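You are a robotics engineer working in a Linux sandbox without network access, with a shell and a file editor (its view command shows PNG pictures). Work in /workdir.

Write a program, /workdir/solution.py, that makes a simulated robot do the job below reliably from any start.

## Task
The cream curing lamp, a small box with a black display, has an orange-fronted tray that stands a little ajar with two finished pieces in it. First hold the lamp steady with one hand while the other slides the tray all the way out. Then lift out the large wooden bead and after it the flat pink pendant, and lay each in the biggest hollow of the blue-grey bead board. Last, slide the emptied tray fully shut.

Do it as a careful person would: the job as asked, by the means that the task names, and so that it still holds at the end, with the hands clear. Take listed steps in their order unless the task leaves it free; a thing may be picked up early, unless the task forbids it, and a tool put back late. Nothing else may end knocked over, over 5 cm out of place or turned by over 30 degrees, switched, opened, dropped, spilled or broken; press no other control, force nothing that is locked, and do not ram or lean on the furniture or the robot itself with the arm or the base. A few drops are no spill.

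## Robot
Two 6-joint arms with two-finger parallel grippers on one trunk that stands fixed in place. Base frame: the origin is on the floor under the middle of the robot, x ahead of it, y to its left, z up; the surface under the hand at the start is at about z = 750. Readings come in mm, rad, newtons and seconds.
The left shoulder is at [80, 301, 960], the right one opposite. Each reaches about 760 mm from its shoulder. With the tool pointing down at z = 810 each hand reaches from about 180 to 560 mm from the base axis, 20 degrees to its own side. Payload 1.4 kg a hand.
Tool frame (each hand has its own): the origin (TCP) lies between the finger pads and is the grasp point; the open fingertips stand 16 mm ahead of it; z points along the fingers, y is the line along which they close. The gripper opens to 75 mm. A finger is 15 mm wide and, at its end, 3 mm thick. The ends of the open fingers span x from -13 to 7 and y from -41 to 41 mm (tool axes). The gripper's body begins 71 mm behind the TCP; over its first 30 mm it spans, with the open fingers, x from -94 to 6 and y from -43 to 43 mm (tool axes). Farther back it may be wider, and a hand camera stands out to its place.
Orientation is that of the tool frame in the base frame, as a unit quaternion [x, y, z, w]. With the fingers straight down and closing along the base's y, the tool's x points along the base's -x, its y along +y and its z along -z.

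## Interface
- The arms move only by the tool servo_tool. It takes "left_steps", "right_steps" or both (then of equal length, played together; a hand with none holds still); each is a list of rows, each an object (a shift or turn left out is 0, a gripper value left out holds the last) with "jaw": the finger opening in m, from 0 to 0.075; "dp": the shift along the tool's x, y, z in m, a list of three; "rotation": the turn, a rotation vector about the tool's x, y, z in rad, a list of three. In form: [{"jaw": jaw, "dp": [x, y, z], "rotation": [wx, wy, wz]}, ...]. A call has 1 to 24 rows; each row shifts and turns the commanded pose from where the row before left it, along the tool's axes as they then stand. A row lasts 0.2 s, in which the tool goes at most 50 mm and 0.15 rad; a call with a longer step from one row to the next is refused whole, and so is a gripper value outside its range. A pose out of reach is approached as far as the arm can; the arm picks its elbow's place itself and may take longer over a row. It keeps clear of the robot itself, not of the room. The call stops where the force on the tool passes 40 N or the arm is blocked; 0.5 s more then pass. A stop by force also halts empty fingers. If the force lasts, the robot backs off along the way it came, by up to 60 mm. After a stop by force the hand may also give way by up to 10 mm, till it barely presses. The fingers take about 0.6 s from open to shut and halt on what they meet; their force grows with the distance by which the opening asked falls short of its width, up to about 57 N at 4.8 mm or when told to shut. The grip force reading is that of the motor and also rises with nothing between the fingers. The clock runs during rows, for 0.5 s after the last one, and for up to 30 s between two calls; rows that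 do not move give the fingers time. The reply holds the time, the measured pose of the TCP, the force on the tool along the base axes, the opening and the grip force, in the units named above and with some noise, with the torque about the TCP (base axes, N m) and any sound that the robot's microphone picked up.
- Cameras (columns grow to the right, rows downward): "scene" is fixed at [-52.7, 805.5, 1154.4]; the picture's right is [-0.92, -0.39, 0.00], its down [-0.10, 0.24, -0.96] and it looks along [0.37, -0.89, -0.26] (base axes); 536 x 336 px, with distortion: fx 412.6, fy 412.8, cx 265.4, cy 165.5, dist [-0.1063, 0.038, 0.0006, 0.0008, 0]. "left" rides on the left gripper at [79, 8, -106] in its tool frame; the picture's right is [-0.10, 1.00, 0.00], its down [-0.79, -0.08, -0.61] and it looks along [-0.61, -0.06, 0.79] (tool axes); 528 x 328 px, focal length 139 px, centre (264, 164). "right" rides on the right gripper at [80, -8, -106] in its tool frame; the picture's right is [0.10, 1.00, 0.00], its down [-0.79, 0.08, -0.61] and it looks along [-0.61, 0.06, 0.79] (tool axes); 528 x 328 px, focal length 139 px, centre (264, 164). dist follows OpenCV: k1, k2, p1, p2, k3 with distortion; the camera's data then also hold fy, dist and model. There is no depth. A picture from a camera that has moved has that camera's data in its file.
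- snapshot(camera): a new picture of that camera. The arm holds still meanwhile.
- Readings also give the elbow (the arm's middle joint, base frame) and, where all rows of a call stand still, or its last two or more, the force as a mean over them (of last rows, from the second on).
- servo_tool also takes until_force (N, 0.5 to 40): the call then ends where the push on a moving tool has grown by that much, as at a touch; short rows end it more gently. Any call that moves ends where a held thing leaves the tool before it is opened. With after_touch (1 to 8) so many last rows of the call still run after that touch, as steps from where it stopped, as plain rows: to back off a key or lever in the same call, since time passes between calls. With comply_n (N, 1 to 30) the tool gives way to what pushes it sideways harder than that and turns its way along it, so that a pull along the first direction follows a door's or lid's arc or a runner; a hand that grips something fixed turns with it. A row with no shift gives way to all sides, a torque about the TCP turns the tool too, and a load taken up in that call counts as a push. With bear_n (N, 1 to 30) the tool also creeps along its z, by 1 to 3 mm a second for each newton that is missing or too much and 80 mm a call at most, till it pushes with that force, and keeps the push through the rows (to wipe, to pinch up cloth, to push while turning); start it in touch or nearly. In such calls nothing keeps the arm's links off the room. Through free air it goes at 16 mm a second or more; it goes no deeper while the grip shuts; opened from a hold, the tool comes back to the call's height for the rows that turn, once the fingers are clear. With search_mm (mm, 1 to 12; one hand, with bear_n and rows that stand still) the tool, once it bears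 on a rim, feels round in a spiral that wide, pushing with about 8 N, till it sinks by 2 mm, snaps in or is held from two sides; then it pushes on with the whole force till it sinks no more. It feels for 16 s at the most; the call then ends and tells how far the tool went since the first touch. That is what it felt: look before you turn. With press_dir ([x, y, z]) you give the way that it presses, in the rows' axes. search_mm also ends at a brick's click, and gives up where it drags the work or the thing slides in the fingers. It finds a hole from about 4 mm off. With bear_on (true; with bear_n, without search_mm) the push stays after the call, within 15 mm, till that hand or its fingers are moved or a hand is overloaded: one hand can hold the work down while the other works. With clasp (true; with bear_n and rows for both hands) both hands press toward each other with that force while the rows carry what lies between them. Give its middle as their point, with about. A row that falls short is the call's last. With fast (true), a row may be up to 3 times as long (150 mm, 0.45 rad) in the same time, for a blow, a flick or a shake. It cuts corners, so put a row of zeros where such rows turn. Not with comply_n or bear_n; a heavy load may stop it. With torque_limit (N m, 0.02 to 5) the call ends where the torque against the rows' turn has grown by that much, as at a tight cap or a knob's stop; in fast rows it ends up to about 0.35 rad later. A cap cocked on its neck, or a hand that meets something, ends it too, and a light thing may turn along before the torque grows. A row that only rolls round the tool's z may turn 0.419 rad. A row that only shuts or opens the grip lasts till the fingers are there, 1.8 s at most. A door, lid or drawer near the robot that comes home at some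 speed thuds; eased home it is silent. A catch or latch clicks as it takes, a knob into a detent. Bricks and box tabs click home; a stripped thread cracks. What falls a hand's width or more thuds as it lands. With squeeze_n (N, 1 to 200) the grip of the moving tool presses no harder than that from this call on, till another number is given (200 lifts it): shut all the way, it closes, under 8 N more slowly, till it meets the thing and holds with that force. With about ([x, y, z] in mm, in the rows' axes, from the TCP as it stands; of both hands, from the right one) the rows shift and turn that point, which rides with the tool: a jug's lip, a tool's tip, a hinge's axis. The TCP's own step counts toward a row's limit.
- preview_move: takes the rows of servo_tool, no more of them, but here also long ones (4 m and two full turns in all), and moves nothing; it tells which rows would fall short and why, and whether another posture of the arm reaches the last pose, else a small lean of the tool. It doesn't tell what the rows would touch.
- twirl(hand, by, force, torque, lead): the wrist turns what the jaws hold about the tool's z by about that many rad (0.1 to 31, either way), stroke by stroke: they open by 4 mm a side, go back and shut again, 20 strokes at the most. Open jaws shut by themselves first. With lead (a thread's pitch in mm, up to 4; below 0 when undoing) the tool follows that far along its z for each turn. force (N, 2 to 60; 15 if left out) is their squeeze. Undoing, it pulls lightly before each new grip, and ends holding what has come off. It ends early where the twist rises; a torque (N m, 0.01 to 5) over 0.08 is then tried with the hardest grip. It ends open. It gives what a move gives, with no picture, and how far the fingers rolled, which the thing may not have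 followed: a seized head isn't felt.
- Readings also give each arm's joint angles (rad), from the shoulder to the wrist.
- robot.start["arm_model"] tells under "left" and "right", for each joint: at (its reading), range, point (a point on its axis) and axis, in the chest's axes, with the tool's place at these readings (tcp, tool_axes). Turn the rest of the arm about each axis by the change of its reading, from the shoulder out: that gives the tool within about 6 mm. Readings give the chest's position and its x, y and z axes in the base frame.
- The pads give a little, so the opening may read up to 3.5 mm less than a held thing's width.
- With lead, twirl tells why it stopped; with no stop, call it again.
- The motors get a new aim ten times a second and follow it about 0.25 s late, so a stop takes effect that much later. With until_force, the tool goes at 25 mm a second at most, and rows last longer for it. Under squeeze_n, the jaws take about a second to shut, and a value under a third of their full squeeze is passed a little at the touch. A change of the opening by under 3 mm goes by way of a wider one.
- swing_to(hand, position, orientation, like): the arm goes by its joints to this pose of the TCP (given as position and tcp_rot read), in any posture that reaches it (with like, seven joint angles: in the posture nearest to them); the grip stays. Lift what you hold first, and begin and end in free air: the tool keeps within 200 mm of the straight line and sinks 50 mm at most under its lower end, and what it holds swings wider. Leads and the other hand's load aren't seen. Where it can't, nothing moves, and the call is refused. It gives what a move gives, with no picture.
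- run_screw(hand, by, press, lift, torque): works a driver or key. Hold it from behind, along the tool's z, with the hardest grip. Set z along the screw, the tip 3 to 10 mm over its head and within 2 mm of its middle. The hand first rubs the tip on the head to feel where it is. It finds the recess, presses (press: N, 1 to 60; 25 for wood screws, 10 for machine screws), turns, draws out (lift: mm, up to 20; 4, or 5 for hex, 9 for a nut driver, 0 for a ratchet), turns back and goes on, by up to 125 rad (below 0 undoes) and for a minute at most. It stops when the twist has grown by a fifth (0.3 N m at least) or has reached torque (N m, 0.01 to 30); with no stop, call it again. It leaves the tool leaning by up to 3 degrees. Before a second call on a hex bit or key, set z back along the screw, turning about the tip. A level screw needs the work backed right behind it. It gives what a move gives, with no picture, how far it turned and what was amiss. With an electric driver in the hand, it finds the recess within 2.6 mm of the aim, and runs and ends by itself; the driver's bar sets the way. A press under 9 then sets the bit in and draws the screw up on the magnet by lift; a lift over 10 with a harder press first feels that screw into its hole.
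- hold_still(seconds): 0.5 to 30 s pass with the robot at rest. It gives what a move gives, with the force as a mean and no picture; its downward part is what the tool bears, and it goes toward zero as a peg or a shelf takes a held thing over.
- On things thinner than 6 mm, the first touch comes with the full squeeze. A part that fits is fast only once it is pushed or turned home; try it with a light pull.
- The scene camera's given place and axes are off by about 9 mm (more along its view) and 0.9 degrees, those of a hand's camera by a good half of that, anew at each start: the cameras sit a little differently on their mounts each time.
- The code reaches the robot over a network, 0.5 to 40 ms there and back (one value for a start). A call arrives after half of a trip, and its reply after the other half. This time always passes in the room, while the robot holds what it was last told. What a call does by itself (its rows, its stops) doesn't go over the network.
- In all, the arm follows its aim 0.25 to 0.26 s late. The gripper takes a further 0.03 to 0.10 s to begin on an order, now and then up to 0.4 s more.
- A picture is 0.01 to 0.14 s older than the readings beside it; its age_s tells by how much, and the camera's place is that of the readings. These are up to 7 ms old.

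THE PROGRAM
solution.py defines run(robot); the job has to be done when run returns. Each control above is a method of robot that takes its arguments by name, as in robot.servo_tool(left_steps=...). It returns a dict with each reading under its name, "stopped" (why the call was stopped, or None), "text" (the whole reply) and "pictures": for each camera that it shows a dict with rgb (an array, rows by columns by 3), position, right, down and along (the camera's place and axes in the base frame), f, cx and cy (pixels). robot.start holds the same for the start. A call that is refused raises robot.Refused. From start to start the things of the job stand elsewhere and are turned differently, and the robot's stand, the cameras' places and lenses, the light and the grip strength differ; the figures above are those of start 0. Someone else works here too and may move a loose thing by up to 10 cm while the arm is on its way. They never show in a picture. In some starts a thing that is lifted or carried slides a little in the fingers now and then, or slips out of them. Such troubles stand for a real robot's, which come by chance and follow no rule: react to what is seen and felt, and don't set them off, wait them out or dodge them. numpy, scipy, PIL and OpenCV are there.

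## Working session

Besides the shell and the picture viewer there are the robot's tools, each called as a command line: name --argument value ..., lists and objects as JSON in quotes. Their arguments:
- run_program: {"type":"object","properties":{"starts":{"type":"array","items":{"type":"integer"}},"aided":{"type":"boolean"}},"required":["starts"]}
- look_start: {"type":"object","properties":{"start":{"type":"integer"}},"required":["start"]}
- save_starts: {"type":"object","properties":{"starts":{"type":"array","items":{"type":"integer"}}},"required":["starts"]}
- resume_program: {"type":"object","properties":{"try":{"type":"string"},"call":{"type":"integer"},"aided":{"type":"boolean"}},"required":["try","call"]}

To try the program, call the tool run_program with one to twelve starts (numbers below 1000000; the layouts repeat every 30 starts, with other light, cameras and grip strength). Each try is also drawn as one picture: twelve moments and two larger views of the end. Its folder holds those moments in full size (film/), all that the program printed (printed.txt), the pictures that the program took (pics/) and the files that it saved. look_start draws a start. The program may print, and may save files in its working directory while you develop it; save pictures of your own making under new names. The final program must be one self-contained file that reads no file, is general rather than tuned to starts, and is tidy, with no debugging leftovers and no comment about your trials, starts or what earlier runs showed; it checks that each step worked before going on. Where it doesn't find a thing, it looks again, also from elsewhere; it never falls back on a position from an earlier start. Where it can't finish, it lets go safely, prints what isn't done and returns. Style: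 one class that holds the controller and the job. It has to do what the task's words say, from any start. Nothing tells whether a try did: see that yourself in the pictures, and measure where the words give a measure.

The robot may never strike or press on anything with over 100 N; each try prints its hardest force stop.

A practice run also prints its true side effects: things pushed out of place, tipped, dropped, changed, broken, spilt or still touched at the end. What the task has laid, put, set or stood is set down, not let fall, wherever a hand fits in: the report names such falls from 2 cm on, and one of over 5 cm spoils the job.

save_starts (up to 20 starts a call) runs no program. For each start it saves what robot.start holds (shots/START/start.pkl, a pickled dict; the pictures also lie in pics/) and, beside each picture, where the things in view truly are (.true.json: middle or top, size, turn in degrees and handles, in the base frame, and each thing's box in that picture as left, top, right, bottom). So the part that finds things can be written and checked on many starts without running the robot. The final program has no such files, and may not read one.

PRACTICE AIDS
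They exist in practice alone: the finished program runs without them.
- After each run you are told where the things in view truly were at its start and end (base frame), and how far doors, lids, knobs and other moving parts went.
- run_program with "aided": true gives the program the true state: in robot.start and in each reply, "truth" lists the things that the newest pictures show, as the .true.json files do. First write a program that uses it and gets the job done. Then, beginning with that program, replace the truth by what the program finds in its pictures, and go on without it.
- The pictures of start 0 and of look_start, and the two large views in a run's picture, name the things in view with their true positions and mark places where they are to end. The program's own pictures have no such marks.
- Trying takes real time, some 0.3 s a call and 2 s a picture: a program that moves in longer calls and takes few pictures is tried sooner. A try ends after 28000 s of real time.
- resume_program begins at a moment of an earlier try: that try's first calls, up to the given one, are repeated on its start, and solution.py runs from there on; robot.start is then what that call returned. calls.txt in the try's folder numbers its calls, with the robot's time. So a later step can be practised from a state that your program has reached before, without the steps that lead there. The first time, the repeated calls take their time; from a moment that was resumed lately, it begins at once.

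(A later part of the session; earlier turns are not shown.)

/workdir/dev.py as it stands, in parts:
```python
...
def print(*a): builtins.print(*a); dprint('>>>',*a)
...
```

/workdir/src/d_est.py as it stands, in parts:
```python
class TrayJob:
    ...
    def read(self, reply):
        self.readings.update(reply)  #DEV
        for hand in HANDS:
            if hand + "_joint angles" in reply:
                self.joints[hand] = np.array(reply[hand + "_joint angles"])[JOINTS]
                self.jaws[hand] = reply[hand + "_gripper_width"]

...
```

run_program --starts '[310,311,312,313,314,315,316,317,318,319]'

```text
start 310: the program ran to its end; ended at 244 s after 127 calls; force stops 0; side effects: none; picture: runs/041_start310/film.png
truly, at the start (base frame, mm): uv resin lamp middle [416.0, -58.0, 790.0], turned -123.0 degrees; uv lamp tray middle [381.0, -35.0, 768.0], slid to 20.0 (shut 0.0, open 95.0); large wooden bead middle [393.0, -17.0, 771.0], turned -123.0 degrees; near bead board big well top [298.0, -399.0, 754.0], turned 36.0 degrees; resin pendant middle [377.0, -50.0, 766.0], turned -123.0 degrees; clear elastic spool middle [415.0, -392.0, 770.0], turned 36.0 degrees; near bead board middle [325.0, -435.0, 757.0], turned 36.0 degrees; white triangle scoop middle [273.0, -525.0, 770.0], turned -118.0 degrees; pouch drawstring middle [282.0, -611.0, 753.0]; hair claw jaw middle [213.0, -602.0, 767.0], turned to -0.0 degrees (shut 0.0, open 38.0); uv lamp start key middle [369.0, -75.0, 829.0], slid to -0.0 (shut 0.0, open 2.0); cotton drawstring pouch middle [214.0, -614.0, 752.0], its own corners [[204.0, -537.0, 756.0], [136.0, -608.0, 756.0], [215.0, -687.0, 750.0], [281.0, -627.0, 752.0]], 100% lying open; long steel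 tweezers middle [601.0, -602.0, 780.0], turned 2.0 degrees; pine bead tray middle [590.0, -609.0, 763.0], turned -135.0 degrees; metal bangle middle [626.0, -187.0, 753.0], turned -135.0 degrees; uv resin lamp cord middle [541.0, -57.0, 779.0]
truly, at the end (base frame, mm): uv resin lamp middle [416.0, -58.0, 790.0], turned -123.0 degrees; uv lamp tray middle [397.0, -46.0, 768.0], slid to -0.0 (shut 0.0, open 95.0); large wooden bead middle [278.0, -409.0, 761.0], turned 139.0 degrees; near bead board big well top [298.0, -399.0, 754.0], turned 36.0 degrees; resin pendant middle [314.0, -388.0, 756.0], turned -132.0 degrees; near bead board middle [325.0, -435.0, 757.0], turned 36.0 degrees; white triangle scoop middle [273.0, -525.0, 770.0], turned -118.0 degrees; clear elastic spool middle [415.0, -392.0, 770.0], turned 36.0 degrees; hair claw jaw middle [213.0, -602.0, 767.0], turned to -0.0 degrees (shut 0.0, open 38.0); orange segment hair claw middle [215.0, -601.0, 757.0], turned -135.0 degrees; cotton drawstring pouch middle [214.0, -614.0, 752.0], its own corners [[204.0, -537.0, 756.0], [136.0, -608.0, 756.0], [215.0, -687.0, 750.0], [281.0, -627.0, 752.0]], 100% lying open; lid middle [92.0, -693.0, 815.0], turned -135.0 degrees; pouch drawstring middle [195.0, -684.0, 752.0]; jar of blue pony beads middle [92.0, -693.0, 784.0], turned -135.0 degrees; uv lamp start key middle [369.0, -75.0, 829.0], slid to -0.0 (shut 0.0, open 2.0); lid middle [39.0, -746.0, 815.0], turned -135.0 degrees
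truly, parts that move: uv lamp tray slides from 0 (shut) to 95 (open) mm: 20 at the start, -0 to 95 on the way, -0 at the end; hair claw jaw turns from 0 (shut) to 38 (open) degrees: -0 at the start, -0 to -0 on the way, -0 at the end; uv lamp start key slides from 0 (shut) to 2 (open) mm: -0 at the start, -0 to -0 on the way, -0 at the end; cleaner lid turns from 0 (shut) to 102 (open) degrees: -0 at the start, -0 to -0 on the way, -0 at the end; cleaner start key slides from 0 (shut) to 2 (open) mm: -0 at the start, -0 to -0 on the way, -0 at the end
The job is done.

start 311: the program ran to its end; ended at 296 s after 164 calls; force stops 0; side effects: none; picture: runs/041_start311/film.png
truly, at the start (base frame, mm): uv resin lamp middle [300.0, 155.0, 790.0], turned -13.0 degrees; uv lamp tray middle [290.0, 114.0, 768.0], slid to 20.0 (shut 0.0, open 95.0); large wooden bead middle [269.0, 119.0, 771.0], turned -13.0 degrees; near bead board big well top [507.0, -82.0, 754.0], turned -14.0 degrees; resin pendant middle [306.0, 116.0, 766.0], turned -13.0 degrees; uv lamp start key middle [332.0, 117.0, 829.0], slid to -0.0 (shut 0.0, open 2.0); uv resin lamp cord middle [322.0, 261.0, 771.0]; uv resin lamp plug middle [440.0, 270.0, 771.0], turned -90.0 degrees; white triangle scoop middle [395.0, -144.0, 770.0], turned -167.0 degrees; metal bangle middle [525.0, 210.0, 753.0], turned -90.0 degrees; resin pendant middle [513.0, 304.0, 752.0], turned -60.0 degrees; resin pendant middle [523.0, 339.0, 752.0], turned -85.0 degrees; near bead board middle [497.0, -125.0, 757.0], turned -14.0 degrees; cleaner start key middle [675.0, 208.0, 801.0], slid to -0.0 (shut 0.0, open 2.0); clear elastic spool middle [588.0, -166.0, 770.0], turned -14.0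 degrees; cleaner lid middle [759.0, 250.0, 858.0], turned to -0.0 degrees (shut 0.0, open 102.0)
truly, at the end (base frame, mm): uv resin lamp middle [300.0, 155.0, 790.0], turned -13.0 degrees; uv lamp tray middle [295.0, 133.0, 768.0], slid to -0.0 (shut 0.0, open 95.0); large wooden bead middle [488.0, -77.0, 761.0], turned -71.0 degrees; near bead board big well top [507.0, -82.0, 754.0], turned -14.0 degrees; resin pendant middle [531.0, -87.0, 756.0], turned -84.0 degrees; uv resin lamp cord middle [322.0, 261.0, 771.0]; uv resin lamp plug middle [440.0, 270.0, 771.0], turned -90.0 degrees; lid middle [505.0, -525.0, 815.0], turned -90.0 degrees; jar of blue pony beads middle [505.0, -525.0, 784.0], turned -90.0 degrees; uv lamp start key middle [332.0, 116.0, 829.0], slid to -0.0 (shut 0.0, open 2.0); lid middle [505.0, -600.0, 815.0], turned -90.0 degrees; hair claw jaw middle [526.0, -376.0, 767.0], turned to -0.0 degrees (shut 0.0, open 38.0); resin pendant middle [523.0, 339.0, 752.0], turned -85.0 degrees; resin pendant middle [513.0, 304.0, 752.0], turned -60.0 degrees; orange segment hair claw middle [527.0, -373.0, 757.0], turned -90.0 degrees; cotton drawstring pouch middle [535.0, -383.0, 752.0], its own corners [[474.0, -336.0, 756.0], [476.0, -434.0, 756.0], [587.0, -434.0, 750.0], [592.0, -345.0, 752.0]], 100% lying open
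truly, parts that move: uv lamp tray slides from 0 (shut) to 95 (open) mm: 20 at the start, -0 to 95 on the way, -0 at the end; uv lamp start key slides from 0 (shut) to 2 (open) mm: -0 at the start, -0 to -0 on the way, -0 at the end; cleaner start key slides from 0 (shut) to 2 (open) mm: -0 at the start, -0 to -0 on the way, -0 at the end; cleaner lid turns from 0 (shut) to 102 (open) degrees: -0 at the start, -0 to -0 on the way, -0 at the end; dial turns from 0 (shut) to 355 (open) degrees: 0 at the start, 0 to 0 on the way, 0 at the end; hair claw jaw turns from 0 (shut) to 38 (open) degrees: -0 at the start, -0 to -0 on the way, -0 at the end; tweezer arm turns from 0 (shut) to 8 (open) degrees: -0 at the start, -0 to -0 on the way, -0 at the end
Trouble: the fingers missed the pendant.
The job is done.

start 312: the program ran to its end; ended at 449 s after 235 calls; force stops 0; side effects: none; picture: runs/041_start312/film.png
truly, at the start (base frame, mm): uv resin lamp middle [586.0, 96.0, 790.0], turned -151.0 degrees; uv lamp tray middle [566.0, 132.0, 768.0], slid to 20.0 (shut 0.0, open 95.0); large wooden bead middle [585.0, 143.0, 771.0], turned -151.0 degrees; near bead board big well top [573.0, -206.0, 754.0], turned -39.0 degrees; resin pendant middle [555.0, 121.0, 766.0], turned -151.0 degrees; uv lamp start key middle [537.0, 103.0, 829.0], slid to -0.0 (shut 0.0, open 2.0); white triangle scoop middle [445.0, -213.0, 770.0], turned 167.0 degrees; near bead board middle [545.0, -240.0, 757.0], turned -39.0 degrees; hair claw jaw middle [425.0, -390.0, 767.0], turned to -0.0 degrees (shut 0.0, open 38.0); orange segment hair claw middle [427.0, -389.0, 757.0], turned -135.0 degrees
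truly, at the end (base frame, mm): uv resin lamp middle [586.0, 96.0, 790.0], turned -151.0 degrees; uv lamp tray middle [576.0, 115.0, 768.0], slid to -0.0 (shut 0.0, open 95.0); large wooden bead middle [553.0, -194.0, 761.0], turned 111.0 degrees; near bead board big well top [573.0, -206.0, 754.0], turned -39.0 degrees; resin pendant middle [589.0, -220.0, 756.0], turned -122.0 degrees; lid middle [304.0, -481.0, 815.0], turned -135.0 degrees; lid middle [251.0, -534.0, 815.0], turned -135.0 degrees; jar of blue pony beads middle [304.0, -481.0, 784.0], turned -135.0 degrees; jar of lilac round beads middle [251.0, -534.0, 784.0], turned -135.0 degrees; teaspoon middle [318.0, -551.0, 757.0], turned -131.0 degrees; hair claw jaw middle [425.0, -390.0, 767.0], turned to -0.0 degrees (shut 0.0, open 38.0); cotton drawstring pouch middle [426.0, -402.0, 752.0], its own corners [[416.0, -325.0, 756.0], [348.0, -396.0, 756.0], [427.0, -475.0, 750.0], [494.0, -415.0, 752.0]], 100% lying open; orange segment hair claw middle [427.0, -389.0, 757.0], turned -135.0 degrees; pouch drawstring middle [494.0, -399.0, 753.0]; kitchen scale middle [184.0, -700.0, 759.0], turned -135.0 degrees; white triangle scoop middle [445.0, -213.0, 770.0], turned 167.0 degrees
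truly, parts that move: uv lamp tray slides from 0 (shut) to 95 (open) mm: 20 at the start, -0 to 95 on the way, -0 at the end; uv lamp start key slides from 0 (shut) to 2 (open) mm: -0 at the start, -0 to -0 on the way, -0 at the end; hair claw jaw turns from 0 (shut) to 38 (open) degrees: -0 at the start, -0 to -0 on the way, -0 at the end; tweezer arm turns from 0 (shut) to 8 (open) degrees: -0 at the start, -0 to -0 on the way, -0 at the end; cleaner start key slides from 0 (shut) to 2 (open) mm: -0 at the start, -0 to -0 on the way, -0 at the end
Trouble: the lamp is not to be seen where it was.
The job is done.

start 313: the program ran to its end; ended at 839 s after 406 calls; force stops 0; side effects: pendant is still touched; picture: runs/041_start313/film.png
truly, at the start (base frame, mm): uv resin lamp middle [386.0, 127.0, 790.0], turned 141.0 degrees; uv lamp tray middle [412.0, 160.0, 768.0], slid to 20.0 (shut 0.0, open 95.0); large wooden bead middle [429.0, 146.0, 771.0], turned 141.0 degrees; near bead board big well top [559.0, -220.0, 754.0], turned 175.0 degrees; resin pendant middle [397.0, 165.0, 766.0], turned 141.0 degrees; uv lamp start key middle [373.0, 175.0, 829.0], slid to -0.0 (shut 0.0, open 2.0); uv resin lamp plug middle [385.0, -9.0, 771.0], turned -90.0 degrees; uv resin lamp cord middle [398.0, 9.0, 772.0]; clear elastic spool middle [467.0, -149.0, 770.0], turned 175.0 degrees; resin pendant middle [613.0, 254.0, 752.0], turned -60.0 degrees; resin pendant middle [623.0, 289.0, 752.0], turned -85.0 degrees; metal bangle middle [625.0, 160.0, 753.0], turned -90.0 degrees; near bead board middle [563.0, -175.0, 757.0], turned 175.0 degrees
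truly, at the end (base frame, mm): uv resin lamp middle [386.0, 127.0, 790.0], turned 141.0 degrees; uv lamp tray middle [459.0, 219.0, 768.0], slid to 94.9 (shut 0.0, open 95.0); large wooden bead middle [529.0, -219.0, 761.0], turned 172.0 degrees; near bead board big well top [559.0, -220.0, 754.0], turned 175.0 degrees; resin pendant middle [270.0, 412.0, 974.0], turned 124.0 degrees; uv lamp start key middle [374.0, 175.0, 829.0], slid to -0.0 (shut 0.0, open 2.0); dial middle [610.0, 570.0, 798.0], turned to 0.0 degrees (shut 0.0, open 355.0); clear elastic spool middle [467.0, -149.0, 770.0], turned 175.0 degrees; lid middle [605.0, -575.0, 815.0], turned -90.0 degrees; kitchen timer middle [610.0, 570.0, 767.0], turned -90.0 degrees; resin pendant middle [623.0, 289.0, 752.0], turned -85.0 degrees; resin pendant middle [613.0, 254.0, 752.0], turned -60.0 degrees; hair claw jaw middle [626.0, -426.0, 767.0], turned to -0.0 degrees (shut 0.0, open 38.0); jar of blue pony beads middle [605.0, -575.0, 784.0], turned -90.0 degrees
truly, parts that move: uv lamp tray slides from 0 (shut) to 95 (open) mm: 20 at the start, 20 to 95 on the way, 94.9 at the end; uv lamp start key slides from 0 (shut) to 2 (open) mm: -0 at the start, -0 to -0 on the way, -0 at the end; dial turns from 0 (shut) to 355 (open) degrees: 0 at the start, 0 to 0 on the way, 0 at the end; hair claw jaw turns from 0 (shut) to 38 (open) degrees: -0 at the start, -0 to -0 on the way, -0 at the end; cleaner start key slides from 0 (shut) to 2 (open) mm: -0 at the start, -0 to -0 on the way, -0 at the end; cleaner lid turns from 0 (shut) to 102 (open) degrees: -0 at the start, -0 to -0 on the way, -0 at the end
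Trouble: the pendant has come down on something.
Trouble: the pendant has come down on something.
Trouble: the pendant has come down on something.
Trouble: the pendant has come down on something.
Trouble: the pendant has come down on something.
Trouble: the pendant has come down on something.
Trouble: the pendant has come down on something.
Trouble: the pendant has come down on something.
Trouble: the pendant has come down on something.
Trouble: the pendant has come down on something.
Trouble: the pendant has come down on something.
Trouble: the pendant has come down on something.
Trouble: the pendant has come down on something.
Not done: lay the pendant in the big hollow; shut the tray; see that the bead still lies in the big hollow; see that the pendant still lies in the big hollow.

start 314: the program ran to its end; ended at 332 s after 168 calls; force stops 0; side effects: none; picture: runs/041_start314/film.png
truly, at the start (base frame, mm): uv resin lamp middle [535.0, 115.0, 790.0], turned -59.0 degrees; uv lamp tray middle [499.0, 93.0, 768.0], slid to 20.0 (shut 0.0, open 95.0); large wooden bead middle [488.0, 112.0, 771.0], turned -59.0 degrees; near bead board big well top [630.0, -165.0, 754.0], turned -126.0 degrees; resin pendant middle [511.0, 83.0, 766.0], turned -59.0 degrees; hair claw jaw middle [425.0, -320.0, 767.0], turned to -0.0 degrees (shut 0.0, open 38.0); clear elastic spool middle [521.0, -207.0, 770.0], turned -126.0 degrees; lid middle [304.0, -410.0, 815.0], turned -135.0 degrees; orange segment hair claw middle [427.0, -318.0, 757.0], turned -135.0 degrees; cotton drawstring pouch middle [426.0, -331.0, 752.0], its own corners [[416.0, -254.0, 756.0], [348.0, -325.0, 756.0], [427.0, -404.0, 750.0], [494.0, -344.0, 752.0]],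 100% lying open; uv lamp start key middle [530.0, 65.0, 829.0], slid to -0.0 (shut 0.0, open 2.0); jar of blue pony beads middle [304.0, -410.0, 784.0], turned -135.0 degrees; pouch drawstring middle [494.0, -328.0, 753.0]; near bead board middle [594.0, -138.0, 757.0], turned -126.0 degrees; pouch drawstring middle [407.0, -401.0, 752.0]; lid middle [251.0, -463.0, 815.0], turned -135.0 degrees
truly, at the end (base frame, mm): uv resin lamp middle [536.0, 115.0, 790.0], turned -59.0 degrees; uv lamp tray middle [517.0, 104.0, 768.0], slid to -0.0 (shut 0.0, open 95.0); large wooden bead middle [613.0, -189.0, 761.0], turned -73.0 degrees; near bead board big well top [630.0, -165.0, 754.0], turned -126.0 degrees; resin pendant middle [653.0, -146.0, 756.0], turned -84.0 degrees; lid middle [251.0, -463.0, 815.0], turned -135.0 degrees; lid middle [304.0, -410.0, 815.0], turned -135.0 degrees; jar of lilac round beads middle [251.0, -463.0, 784.0], turned -135.0 degrees; jar of blue pony beads middle [304.0, -410.0, 784.0], turned -135.0 degrees; teaspoon middle [318.0, -481.0, 757.0], turned -131.0 degrees; pouch drawstring middle [407.0, -401.0, 752.0]; kitchen scale middle [184.0, -629.0, 759.0], turned -135.0 degrees; hair claw jaw middle [425.0, -320.0, 767.0], turned to -0.0 degrees (shut 0.0, open 38.0); kitchen scale tare button middle [84.0, -607.0, 769.0], slid to -0.0 (shut 0.0, open 2.0); cotton drawstring pouch middle [426.0, -331.0, 752.0], its own corners [[416.0, -254.0, 756.0], [348.0, -325.0, 756.0], [427.0, -404.0, 750.0], [494.0, -344.0, 752.0]], 100% lying open; orange segment hair claw middle [427.0, -318.0, 757.0], turned -135.0 degrees
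truly, parts that move: uv lamp tray slides from 0 (shut) to 95 (open) mm: 20 at the start, -0 to 95 on the way, -0 at the end; hair claw jaw turns from 0 (shut) to 38 (open) degrees: -0 at the start, -0 to -0 on the way, -0 at the end; uv lamp start key slides from 0 (shut) to 2 (open) mm: -0 at the start, -0 to -0 on the way, -0 at the end; cleaner start key slides from 0 (shut) to 2 (open) mm: -0 at the start, -0 to -0 on the way, -0 at the end; tweezer arm turns from 0 (shut) to 8 (open) degrees: -0 at the start, -0 to -0 on the way, -0 at the end; kitchen scale tare button slides from 0 (shut) to 2 (open) mm: -0 at the start, -0 to -0 on the way, -0 at the end
The job is done.

start 315: the program ran to its end; ended at 264 s after 139 calls; force stops 0; side effects: none; picture: runs/041_start315/film.png
truly, at the start (base frame, mm): uv resin lamp middle [288.0, 51.0, 790.0], turned 173.0 degrees; uv lamp tray middle [293.0, 93.0, 768.0], slid to 20.1 (shut 0.0, open 95.0); large wooden bead middle [315.0, 90.0, 771.0], turned 172.0 degrees; near bead board big well top [457.0, -191.0, 754.0], turned -173.0 degrees; resin pendant middle [278.0, 89.0, 766.0], turned 172.0 degrees; uv resin lamp plug middle [382.0, -6.0, 778.0], turned -103.0 degrees; uv resin lamp cord middle [359.0, -25.0, 763.0]; clear elastic spool middle [352.0, -140.0, 770.0], turned -173.0 degrees; uv lamp start key middle [252.0, 86.0, 829.0], slid to -0.0 (shut 0.0, open 2.0); near bead board middle [452.0, -146.0, 757.0], turned -173.0 degrees; white triangle scoop middle [540.0, -92.0, 770.0], turned 33.0 degrees; metal bangle middle [525.0, 260.0, 753.0], turned -90.0 degrees; hair claw jaw middle [526.0, -326.0, 767.0], turned to -0.0 degrees (shut 0.0, open 38.0); orange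 segment hair claw middle [527.0, -323.0, 757.0], turned -90.0 degrees; cotton drawstring pouch middle [535.0, -333.0, 752.0], its own corners [[474.0, -286.0, 756.0], [476.0, -384.0, 756.0], [587.0, -384.0, 750.0], [592.0, -295.0, 752.0]], 100% lying open; resin pendant middle [513.0, 354.0, 752.0], turned -60.0 degrees
truly, at the end (base frame, mm): uv resin lamp middle [289.0, 50.0, 790.0], turned 173.0 degrees; uv lamp tray middle [291.0, 72.0, 768.0], slid to -0.0 (shut 0.0, open 95.0); large wooden bead middle [421.0, -197.0, 761.0], turned 58.0 degrees; near bead board big well top [457.0, -191.0, 754.0], turned -173.0 degrees; resin pendant middle [480.0, -188.0, 756.0], turned 113.0 degrees; lid middle [505.0, -475.0, 815.0], turned -90.0 degrees; lid middle [505.0, -550.0, 815.0], turned -90.0 degrees; jar of blue pony beads middle [505.0, -475.0, 784.0], turned -90.0 degrees; resin pendant middle [513.0, 354.0, 752.0], turned -60.0 degrees; resin pendant middle [523.0, 389.0, 752.0], turned -85.0 degrees; jar of lilac round beads middle [505.0, -550.0, 784.0], turned -90.0 degrees; uv lamp start key middle [252.0, 85.0, 829.0], slid to -0.0 (shut 0.0, open 2.0); hair claw jaw middle [526.0, -326.0, 767.0], turned to -0.0 degrees (shut 0.0, open 38.0); clear elastic spool middle [352.0, -140.0, 770.0], turned -173.0 degrees; orange segment hair claw middle [527.0, -323.0, 757.0], turned -90.0 degrees; cotton drawstring pouch middle [535.0, -333.0, 752.0], its own corners [[474.0, -286.0, 756.0], [476.0, -384.0, 756.0], [587.0, -384.0, 750.0], [592.0, -295.0, 752.0]], 100% lying open
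truly, parts that move: uv lamp tray slides from 0 (shut) to 95 (open) mm: 20.1 at the start, -0 to 95 on the way, -0 at the end; uv lamp start key slides from 0 (shut) to 2 (open) mm: -0 at the start, -0 to -0 on the way, -0 at the end; hair claw jaw turns from 0 (shut) to 38 (open) degrees: -0 at the start, -0 to -0 on the way, -0 at the end; dial turns from 0 (shut) to 355 (open) degrees: 0 at the start, 0 to 0 on the way, 0 at the end; cleaner start key slides from 0 (shut) to 2 (open) mm: -0 at the start, -0 to -0 on the way, -0 at the end
The job is done.

start 316: the program ran to its end; ended at 360 s after 174 calls; force stops 0; side effects: none; picture: runs/041_start316/film.png
truly, at the start (base frame, mm): uv resin lamp middle [569.0, 121.0, 790.0], turned -87.0 degrees; uv lamp tray middle [527.0, 119.0, 768.0], slid to 20.0 (shut 0.0, open 95.0); large wooden bead middle [526.0, 141.0, 771.0], turned -87.0 degrees; near bead board big well top [462.0, -266.0, 754.0], turned 129.0 degrees; resin pendant middle [533.0, 104.0, 766.0], turned -87.0 degrees; clear elastic spool middle [448.0, -150.0, 770.0], turned 129.0 degrees; uv lamp start key middle [541.0, 80.0, 829.0], slid to -0.0 (shut 0.0, open 2.0); near bead board middle [496.0, -237.0, 757.0], turned 129.0 degrees; hair claw jaw middle [425.0, -390.0, 767.0], turned to -0.0 degrees (shut 0.0, open 38.0); orange segment hair claw middle [427.0, -389.0, 757.0], turned -135.0 degrees; cotton drawstring pouch middle [426.0, -402.0, 752.0], its own corners [[416.0, -325.0, 756.0], [348.0, -396.0, 756.0], [427.0, -475.0, 750.0], [494.0, -415.0, 752.0]], 100% lying open; white triangle scoop middle [589.0, -283.0, 770.0], turned -24.0 degrees; lid middle [304.0, -481.0, 815.0], turned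 -135.0 degrees; jar of blue pony beads middle [304.0, -481.0, 784.0], turned -135.0 degrees; uv resin lamp cord middle [709.0, 169.0, 770.0]; pouch drawstring middle [407.0, -472.0, 752.0]
truly, at the end (base frame, mm): uv resin lamp middle [569.0, 121.0, 790.0], turned -87.0 degrees; uv lamp tray middle [547.0, 120.0, 768.0], slid to -0.0 (shut 0.0, open 95.0); large wooden bead middle [446.0, -252.0, 761.0], turned -158.0 degrees; near bead board big well top [462.0, -266.0, 754.0], turned 129.0 degrees; resin pendant middle [476.0, -281.0, 756.0], turned -94.0 degrees; lid middle [304.0, -481.0, 815.0], turned -135.0 degrees; lid middle [251.0, -534.0, 815.0], turned -135.0 degrees; jar of blue pony beads middle [304.0, -481.0, 784.0], turned -135.0 degrees; jar of lilac round beads middle [251.0, -534.0, 784.0], turned -135.0 degrees; teaspoon middle [318.0, -551.0, 757.0], turned -131.0 degrees; hair claw jaw middle [425.0, -390.0, 767.0], turned to -0.0 degrees (shut 0.0, open 38.0); cotton drawstring pouch middle [426.0, -402.0, 752.0], its own corners [[416.0, -325.0, 756.0], [348.0, -396.0, 756.0], [427.0, -475.0, 750.0], [494.0, -415.0, 752.0]], 100% lying open; orange segment hair claw middle [427.0, -389.0, 757.0], turned -135.0 degrees; kitchen scale middle [184.0, -700.0, 759.0], turned -135.0 degrees; kitchen scale tare button middle [84.0, -678.0, 769.0], slid to -0.0 (shut 0.0, open 2.0); ash pearl box middle [478.0, -636.0, 769.0], turned -134.0 degrees
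truly, parts that move: uv lamp tray slides from 0 (shut) to 95 (open) mm: 20 at the start, -0 to 95 on the way, -0 at the end; uv lamp start key slides from 0 (shut) to 2 (open) mm: -0 at the start, -0 to -0 on the way, -0 at the end; hair claw jaw turns from 0 (shut) to 38 (open) degrees: -0 at the start, -0 to -0 on the way, -0 at the end; cleaner start key slides from 0 (shut) to 2 (open) mm: -0 at the start, -0 to -0 on the way, -0 at the end; tweezer arm turns from 0 (shut) to 8 (open) degrees: -0 at the start, -0 to -0 on the way, -0 at the end; kitchen scale tare button slides from 0 (shut) to 2 (open) mm: -0 at the start, -0 to -0 on the way, -0 at the end
The job is done.

start 317: the program ran to its end; ended at 299 s after 148 calls; force stops 0; side effects: none; picture: runs/041_start317/film.png
truly, at the start (base frame, mm): uv resin lamp middle [300.0, 28.0, 790.0], turned 134.0 degrees; uv lamp tray middle [330.0, 57.0, 768.0], slid to 20.0 (shut 0.0, open 95.0); large wooden bead middle [346.0, 41.0, 771.0], turned 134.0 degrees; near bead board big well top [572.0, -141.0, 754.0], turned -79.0 degrees; resin pendant middle [316.0, 64.0, 766.0], turned 134.0 degrees; uv lamp start key middle [294.0, 78.0, 829.0], slid to -0.0 (shut 0.0, open 2.0); uv resin lamp plug middle [290.0, -106.0, 771.0], turned -90.0 degrees; uv resin lamp cord middle [243.0, -74.0, 779.0]; metal bangle middle [525.0, 210.0, 753.0], turned -90.0 degrees; resin pendant middle [513.0, 304.0, 752.0], turned -60.0 degrees; resin pendant middle [523.0, 339.0, 752.0], turned -85.0 degrees; white triangle scoop middle [468.0, -66.0, 770.0], turned 128.0 degrees; near bead board middle [528.0, -150.0, 757.0], turned -79.0 degrees; clear elastic spool middle [530.0,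 -250.0, 770.0], turned -79.0 degrees; cleaner lid middle [759.0, 250.0, 858.0], turned to -0.0 degrees (shut 0.0, open 102.0)
truly, at the end (base frame, mm): uv resin lamp middle [300.0, 28.0, 790.0], turned 134.0 degrees; uv lamp tray middle [316.0, 43.0, 768.0], slid to -0.0 (shut 0.0, open 95.0); large wooden bead middle [565.0, -123.0, 761.0], turned 34.0 degrees; near bead board big well top [572.0, -141.0, 754.0], turned -79.0 degrees; resin pendant middle [575.0, -168.0, 756.0], turned 36.0 degrees; lid middle [505.0, -525.0, 815.0], turned -90.0 degrees; jar of blue pony beads middle [505.0, -525.0, 784.0], turned -90.0 degrees; hair claw jaw middle [526.0, -376.0, 767.0], turned to -0.0 degrees (shut 0.0, open 38.0); lid middle [505.0, -600.0, 815.0], turned -90.0 degrees; orange segment hair claw middle [527.0, -373.0, 757.0], turned -90.0 degrees; cotton drawstring pouch middle [535.0, -383.0, 752.0], its own corners [[474.0, -336.0, 756.0], [476.0, -434.0, 756.0], [587.0, -434.0, 750.0], [592.0, -345.0, 752.0]], 100% lying open; jar of lilac round beads middle [505.0, -600.0, 784.0], turned -90.0 degrees; uv resin lamp plug middle [290.0, -106.0, 771.0], turned -90.0 degrees; resin pendant middle [523.0, 339.0, 752.0], turned -85.0 degrees; clear elastic spool middle [530.0, -250.0, 770.0], turned -79.0 degrees; resin pendant middle [513.0, 304.0, 752.0], turned -60.0 degrees
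truly, parts that move: uv lamp tray slides from 0 (shut) to 95 (open) mm: 20 at the start, -0 to 95 on the way, -0 at the end; uv lamp start key slides from 0 (shut) to 2 (open) mm: -0 at the start, -0 to -0 on the way, -0 at the end; cleaner lid turns from 0 (shut) to 102 (open) degrees: -0 at the start, -0 to -0 on the way, -0 at the end; dial turns from 0 (shut) to 355 (open) degrees: 0 at the start, 0 to 0 on the way, 0 at the end; hair claw jaw turns from 0 (shut) to 38 (open) degrees: -0 at the start, -0 to -0 on the way, -0 at the end; tweezer arm turns from 0 (shut) to 8 (open) degrees: -0 at the start, -0 to -0 on the way, -0 at the end; cleaner start key slides from 0 (shut) to 2 (open) mm: -0 at the start, -0 to -0 on the way, -0 at the end
The job is done.

start 318: the program ran to its end; ended at 306 s after 151 calls; force stops 0; side effects: none; picture: runs/041_start318/film.png
truly, at the start (base frame, mm): uv resin lamp middle [570.0, 93.0, 790.0], turned -77.0 degrees; uv lamp tray middle [529.0, 84.0, 768.0], slid to 20.0 (shut 0.0, open 95.0); large wooden bead middle [524.0, 106.0, 771.0], turned -77.0 degrees; near bead board big well top [412.0, -178.0, 754.0], turned 72.0 degrees; resin pendant middle [537.0, 71.0, 766.0], turned -77.0 degrees; clear elastic spool middle [503.0, -104.0, 770.0], turned 71.0 degrees; near bead board middle [455.0, -192.0, 757.0], turned 72.0 degrees; uv lamp start key middle [549.0, 48.0, 829.0], slid to -0.0 (shut 0.0, open 2.0); white triangle scoop middle [466.0, -294.0, 770.0], turned -82.0 degrees; hair claw jaw middle [354.0, -390.0, 767.0], turned to -0.0 degrees (shut 0.0, open 38.0); orange segment hair claw middle [356.0, -389.0, 757.0], turned -135.0 degrees; cotton drawstring pouch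 middle [355.0, -402.0, 752.0], its own corners [[345.0, -325.0, 756.0], [277.0, -396.0, 756.0], [356.0, -475.0, 750.0], [423.0, -415.0, 752.0]], 100% lying open; pouch drawstring middle [423.0, -399.0, 753.0]; uv resin lamp cord middle [664.0, 180.0, 769.0]; pouch drawstring middle [336.0, -472.0, 752.0]; jar of blue pony beads middle [233.0, -481.0, 784.0], turned -135.0 degrees
truly, at the end (base frame, mm): uv resin lamp middle [570.0, 93.0, 790.0], turned -77.0 degrees; uv lamp tray middle [549.0, 89.0, 768.0], slid to 0.0 (shut 0.0, open 95.0); large wooden bead middle [421.0, -161.0, 761.0], turned -37.0 degrees; near bead board big well top [412.0, -178.0, 754.0], turned 72.0 degrees; resin pendant middle [406.0, -197.0, 756.0], turned -83.0 degrees; lid middle [233.0, -481.0, 815.0], turned -135.0 degrees; lid middle [180.0, -534.0, 815.0], turned -135.0 degrees; jar of blue pony beads middle [233.0, -481.0, 784.0], turned -135.0 degrees; jar of lilac round beads middle [180.0, -534.0, 784.0], turned -135.0 degrees; hair claw jaw middle [354.0, -390.0, 767.0], turned to -0.0 degrees (shut 0.0, open 38.0); pouch drawstring middle [336.0, -472.0, 752.0]; cotton drawstring pouch middle [355.0, -402.0, 752.0], its own corners [[345.0, -325.0, 756.0], [277.0, -396.0, 756.0], [356.0, -475.0, 750.0], [423.0, -415.0, 752.0]], 100% lying open; orange segment hair claw middle [356.0, -389.0, 757.0], turned -135.0 degrees; teaspoon middle [247.0, -552.0, 757.0], turned -131.0 degrees; white triangle scoop middle [466.0, -294.0, 770.0], turned -82.0 degrees; ash pearl box middle [407.0, -636.0, 769.0], turned -134.0 degrees
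truly, parts that move: uv lamp tray slides from 0 (shut) to 95 (open) mm: 20 at the start, -0 to 95 on the way, 0 at the end; uv lamp start key slides from 0 (shut) to 2 (open) mm: -0 at the start, -0 to -0 on the way, -0 at the end; hair claw jaw turns from 0 (shut) to 38 (open) degrees: -0 at the start, -0 to -0 on the way, -0 at the end; cleaner start key slides from 0 (shut) to 2 (open) mm: -0 at the start, -0 to -0 on the way, -0 at the end; tweezer arm turns from 0 (shut) to 8 (open) degrees: -0 at the start, -0 to -0 on the way, -0 at the end
The job is done.

start 319: the program ran to its end; ended at 320 s after 165 calls; force stops 0; side effects: none; picture: runs/041_start319/film.png
truly, at the start (base frame, mm): uv resin lamp middle [534.0, 114.0, 790.0], turned -89.0 degrees; uv lamp tray middle [492.0, 113.0, 768.0], slid to 20.0 (shut 0.0, open 95.0); large wooden bead middle [492.0, 135.0, 771.0], turned -89.0 degrees; near bead board big well top [458.0, -164.0, 754.0], turned 40.0 degrees; resin pendant middle [497.0, 98.0, 766.0], turned -89.0 degrees; white triangle scoop middle [442.0, -292.0, 770.0], turned -114.0 degrees; near bead board middle [487.0, -199.0, 757.0], turned 40.0 degrees; hair claw jaw middle [354.0, -390.0, 767.0], turned to -0.0 degrees (shut 0.0, open 38.0); orange segment hair claw middle [356.0, -389.0, 757.0], turned -135.0 degrees; cotton drawstring pouch middle [355.0, -402.0, 752.0], its own corners [[345.0, -325.0, 756.0], [277.0, -396.0, 756.0], [356.0, -475.0, 750.0], [423.0, -415.0, 752.0]], 100% lying open; clear elastic spool middle [574.0, -150.0, 770.0], turned 40.0 degrees; lid middle [233.0, -481.0, 815.0], turned -135.0 degrees; uv resin lamp cord middle [659.0, 180.0, 770.0]
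truly, at the end (base frame, mm): uv resin lamp middle [534.0, 114.0, 790.0], turned -89.0 degrees; uv lamp tray middle [512.0, 113.0, 768.0], slid to -0.0 (shut 0.0, open 95.0); large wooden bead middle [431.0, -185.0, 761.0], turned -162.0 degrees; near bead board big well top [458.0, -164.0, 754.0], turned 40.0 degrees; resin pendant middle [473.0, -152.0, 756.0], turned -118.0 degrees; lid middle [233.0, -481.0, 815.0], turned -135.0 degrees; lid middle [180.0, -534.0, 815.0], turned -135.0 degrees; jar of blue pony beads middle [233.0, -481.0, 784.0], turned -135.0 degrees; hair claw jaw middle [354.0, -390.0, 767.0], turned to -0.0 degrees (shut 0.0, open 38.0); jar of lilac round beads middle [180.0, -534.0, 784.0], turned -135.0 degrees; pouch drawstring middle [336.0, -472.0, 752.0]; cotton drawstring pouch middle [355.0, -402.0, 752.0], its own corners [[345.0, -325.0, 756.0], [277.0, -396.0, 756.0], [356.0, -475.0, 750.0], [423.0, -415.0, 752.0]], 100% lying open; orange segment hair claw middle [356.0, -389.0, 757.0], turned -135.0 degrees; teaspoon middle [247.0, -552.0, 757.0], turned -131.0 degrees; white triangle scoop middle [442.0, -292.0, 770.0], turned -114.0 degrees; ash pearl box middle [407.0, -636.0, 769.0], turned -134.0 degrees
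truly, parts that move: uv lamp tray slides from 0 (shut) to 95 (open) mm: 20 at the start, -0 to 95 on the way, -0 at the end; hair claw jaw turns from 0 (shut) to 38 (open) degrees: -0 at the start, -0 to -0 on the way, -0 at the end; uv lamp start key slides from 0 (shut) to 2 (open) mm: -0 at the start, -0 to -0 on the way, -0 at the end; cleaner start key slides from 0 (shut) to 2 (open) mm: -0 at the start, -0 to -0 on the way, -0 at the end; tweezer arm turns from 0 (shut) to 8 (open) degrees: -0 at the start, -0 to -0 on the way, -0 at the end
The job is done.
```

```bash
cd /workdir && ls runs/041_start313/pics/*.png | xargs -n1 basename | tr '\n' ' '; sed -n 95,200p runs/041_start313/calls.txt | awk '{printf "%s:%s:%s  ", $1,$2,$4} END {print ""}'
```

```text
000_left.png 000_right.png 000_scene.png 008_right.png 012_right.png 019_left.png 023_left.png 029_right.png 036_left.png 038_left.png 056_left.png 060_left.png 064_left.png 068_left.png 072_right.png 076_left.png 079_left.png 097_left.png 112_left.png 118_right.png 121_right.png 133_right.png 135_right.png 147_right.png 152_left.png 155_left.png 157_left.png 160_right.png 164_left.png 166_left.png 185_left.png 201_right.png 207_left.png 229_right.png 236_left.png 252_right.png 259_left.png 275_right.png 282_left.png 297_right.png 303_left.png 319_right.png 326_left.png 342_right.png 348_left.png 364_right.png 371_left.png 386_right.png 393_left.png 409_right.png 415_left.png 431_right.png 437_left.png 451_left.png 95:186.0:snapshot  96:187.8:servo_tool  97:188.5:servo_tool  98:189.6:servo_tool  99:191.5:servo_tool  100:192.2:servo_tool  101:194.2:servo_tool  102:195.7:servo_tool  103:198.2:servo_tool  104:201.5:servo_tool  105:201.5:snapshot  106:203.5:servo_tool  107:203.6:snapshot  108:205.0:servo_tool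  109:206.3:servo_tool  110:208.0:servo_tool  111:208.7:servo_tool  112:210.1:servo_tool  113:211.4:servo_tool  114:213.7:servo_tool  115:218.2:servo_tool  116:220.2:hold_still  117:220.2:snapshot  118:225.9:servo_tool  119:230.0:servo_tool  120:232.0:hold_still  121:232.0:snapshot  122:235.8:servo_tool  123:237.8:hold_still  124:237.8:snapshot  125:241.5:servo_tool  126:241.5:snapshot  127:247.2:servo_tool  128:247.2:snapshot  129:252.5:servo_tool  130:253.6:servo_tool  131:255.8:servo_tool  132:255.8:snapshot  133:257.8:servo_tool  134:257.9:snapshot  135:259.3:servo_tool  136:260.0:servo_tool  137:260.8:servo_tool  138:261.5:servo_tool  139:263.0:servo_tool  140:264.9:servo_tool  141:265.6:servo_tool  142:267.5:servo_tool  143:269.3:servo_tool  144:271.4:servo_tool  145:273.5:servo_tool  146:278.8:servo_tool  147:284.4:servo_tool  148:285.8:servo_tool  149:287.9:servo_tool  150:289.9:hold_still  151:289.9:snapshot  152:291.1:servo_tool  153:292.6:servo_tool  154:294.5:servo_tool  155:296.4:servo_tool  156:298.4:servo_tool  157:299.1:servo_tool  158:301.1:hold_still  159:303.8:servo_tool  160:304.6:swing_to  161:309.9:servo_tool  162:310.7:swing_to  163:315.3:servo_tool  164:317.3:hold_still  165:317.3:snapshot  166:322.2:servo_tool  167:327.5:servo_tool  168:329.6:servo_tool  169:331.6:hold_still  170:331.6:snapshot  171:333.0:servo_tool  172:333.9:servo_tool  173:334.6:servo_tool  174:335.4:servo_tool  175:336.1:servo_tool  176:336.8:servo_tool  177:338.3:servo_tool  178:340.4:servo_tool  179:342.6:servo_tool  180:344.5:servo_tool  181:345.2:servo_tool  182:347.2:hold_still  183:349.9:servo_tool  184:350.7:swing_to  185:356.1:servo_tool  186:356.8:swing_to  187:362.1:servo_tool  188:365.0:servo_tool  189:367.0:hold_still  190:367.1:snapshot  191:372.7:servo_tool  192:375.6:servo_tool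  193:380.9:servo_tool  194:383.0:servo_tool  195:385.0:hold_still  196:385.1:snapshot  197:386.2:servo_tool  198:387.7:servo_tool  199:389.9:servo_tool  200:391.8:servo_tool  
```

View /workdir/runs/041_start313/film.png

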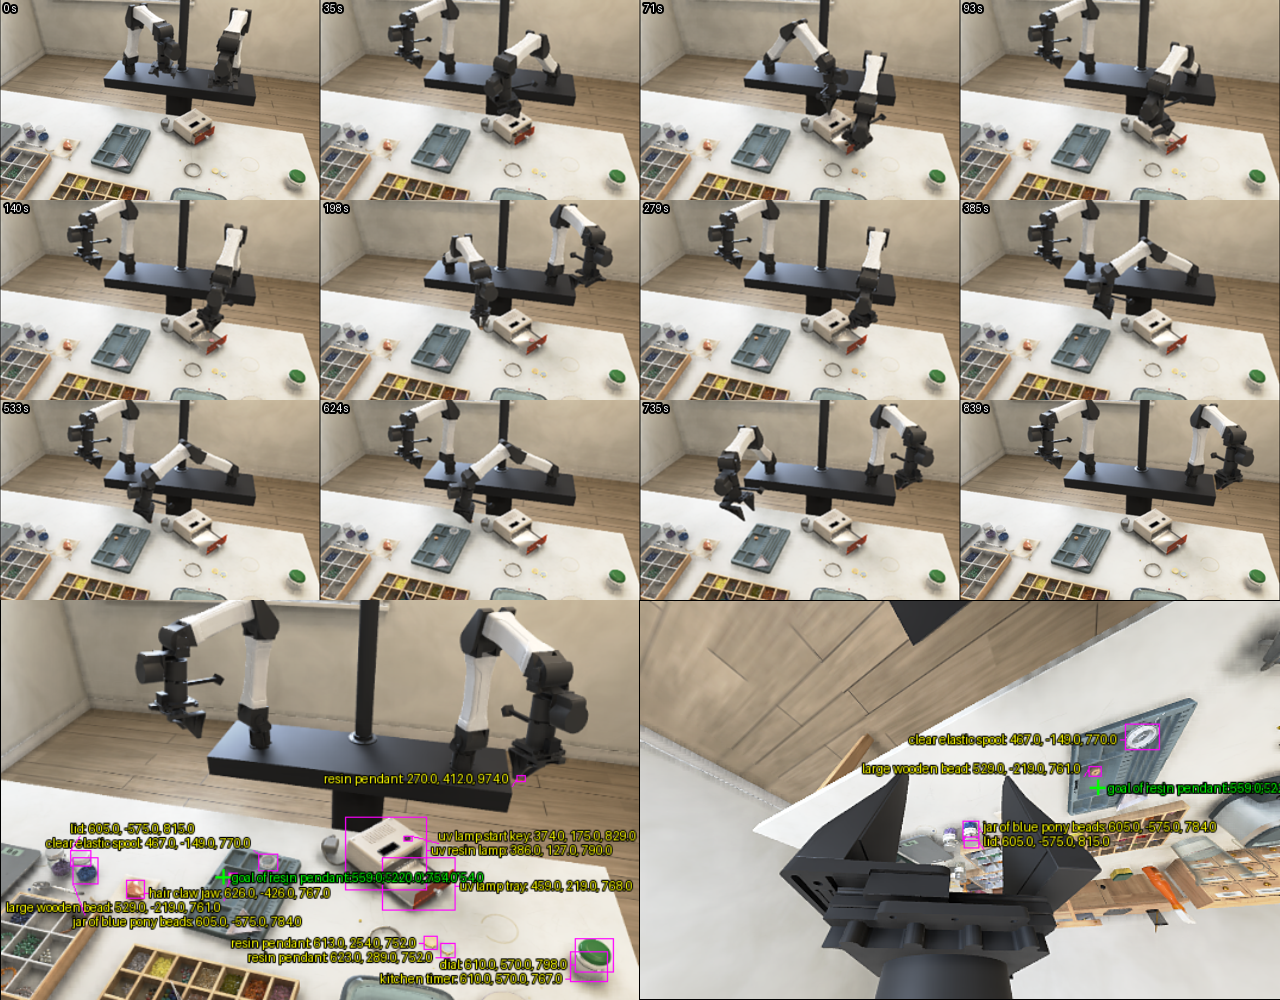

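```bash
cd /workdir && python3 - <<'EOF'
import cv2,numpy as np,json
p='/workdir/runs/041_start313/pics/'
F=('166_left','185_left','207_left','451_left')
ims=[cv2.resize(cv2.imread(p+f+'.png'),None,fx=2,fy=2,interpolation=cv2.INTER_CUBIC) for f in F]
cv2.imwrite('/tmp/a.png',np.vstack([np.hstack(ims[:2]),np.hstack(ims[2:])]))
for f in F+('097_left',): print(f,open(p+f+'.json').read())
EOF
cat > solution.py <<'EOF'
def run(robot):
    print("\n".join(l for l in robot.start["text"].split("\n") if not l.startswith(("right", "chest"))))
EOF
```

```text
166_left {"position": [373.8, 165.0, 912.0], "right": [-0.6702, 0.7415, -0.0318], "down": [0.4997, 0.4825, 0.7194], "along": [0.5488, 0.4662, -0.694], "f": 139.4, "cx": 264.0, "cy": 164.0, "age_s": 0.103}
185_left {"position": [351.4, -8.2, 880.7], "right": [0.9977, -0.0236, 0.0637], "down": [-0.0645, -0.6214, 0.7809], "along": [0.0212, -0.7832, -0.6214], "f": 139.4, "cx": 264.0, "cy": 164.0, "age_s": 0.109}
207_left {"position": [352.9, -8.9, 883.8], "right": [0.9979, -0.0269, 0.0597], "down": [-0.0635, -0.6229, 0.7798], "along": [0.0162, -0.7819, -0.6232], "f": 139.4, "cx": 264.0, "cy": 164.0, "age_s": 0.112}
451_left {"position": [350.2, -10.0, 882.9], "right": [0.9977, -0.024, 0.0623], "down": [-0.0637, -0.6217, 0.7807], "along": [0.02, -0.7829, -0.6218], "f": 139.4, "cx": 264.0, "cy": 164.0, "age_s": 0.084}
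097_left {"position": [387.9, 5.9, 864.8], "right": [0.1934, 0.9802, 0.0421], "down": [0.4344, -0.124, 0.8921], "along": [0.8797, -0.1542, -0.4497], "f": 139.4, "cx": 264.0, "cy": 164.0, "age_s": 0.103}
```

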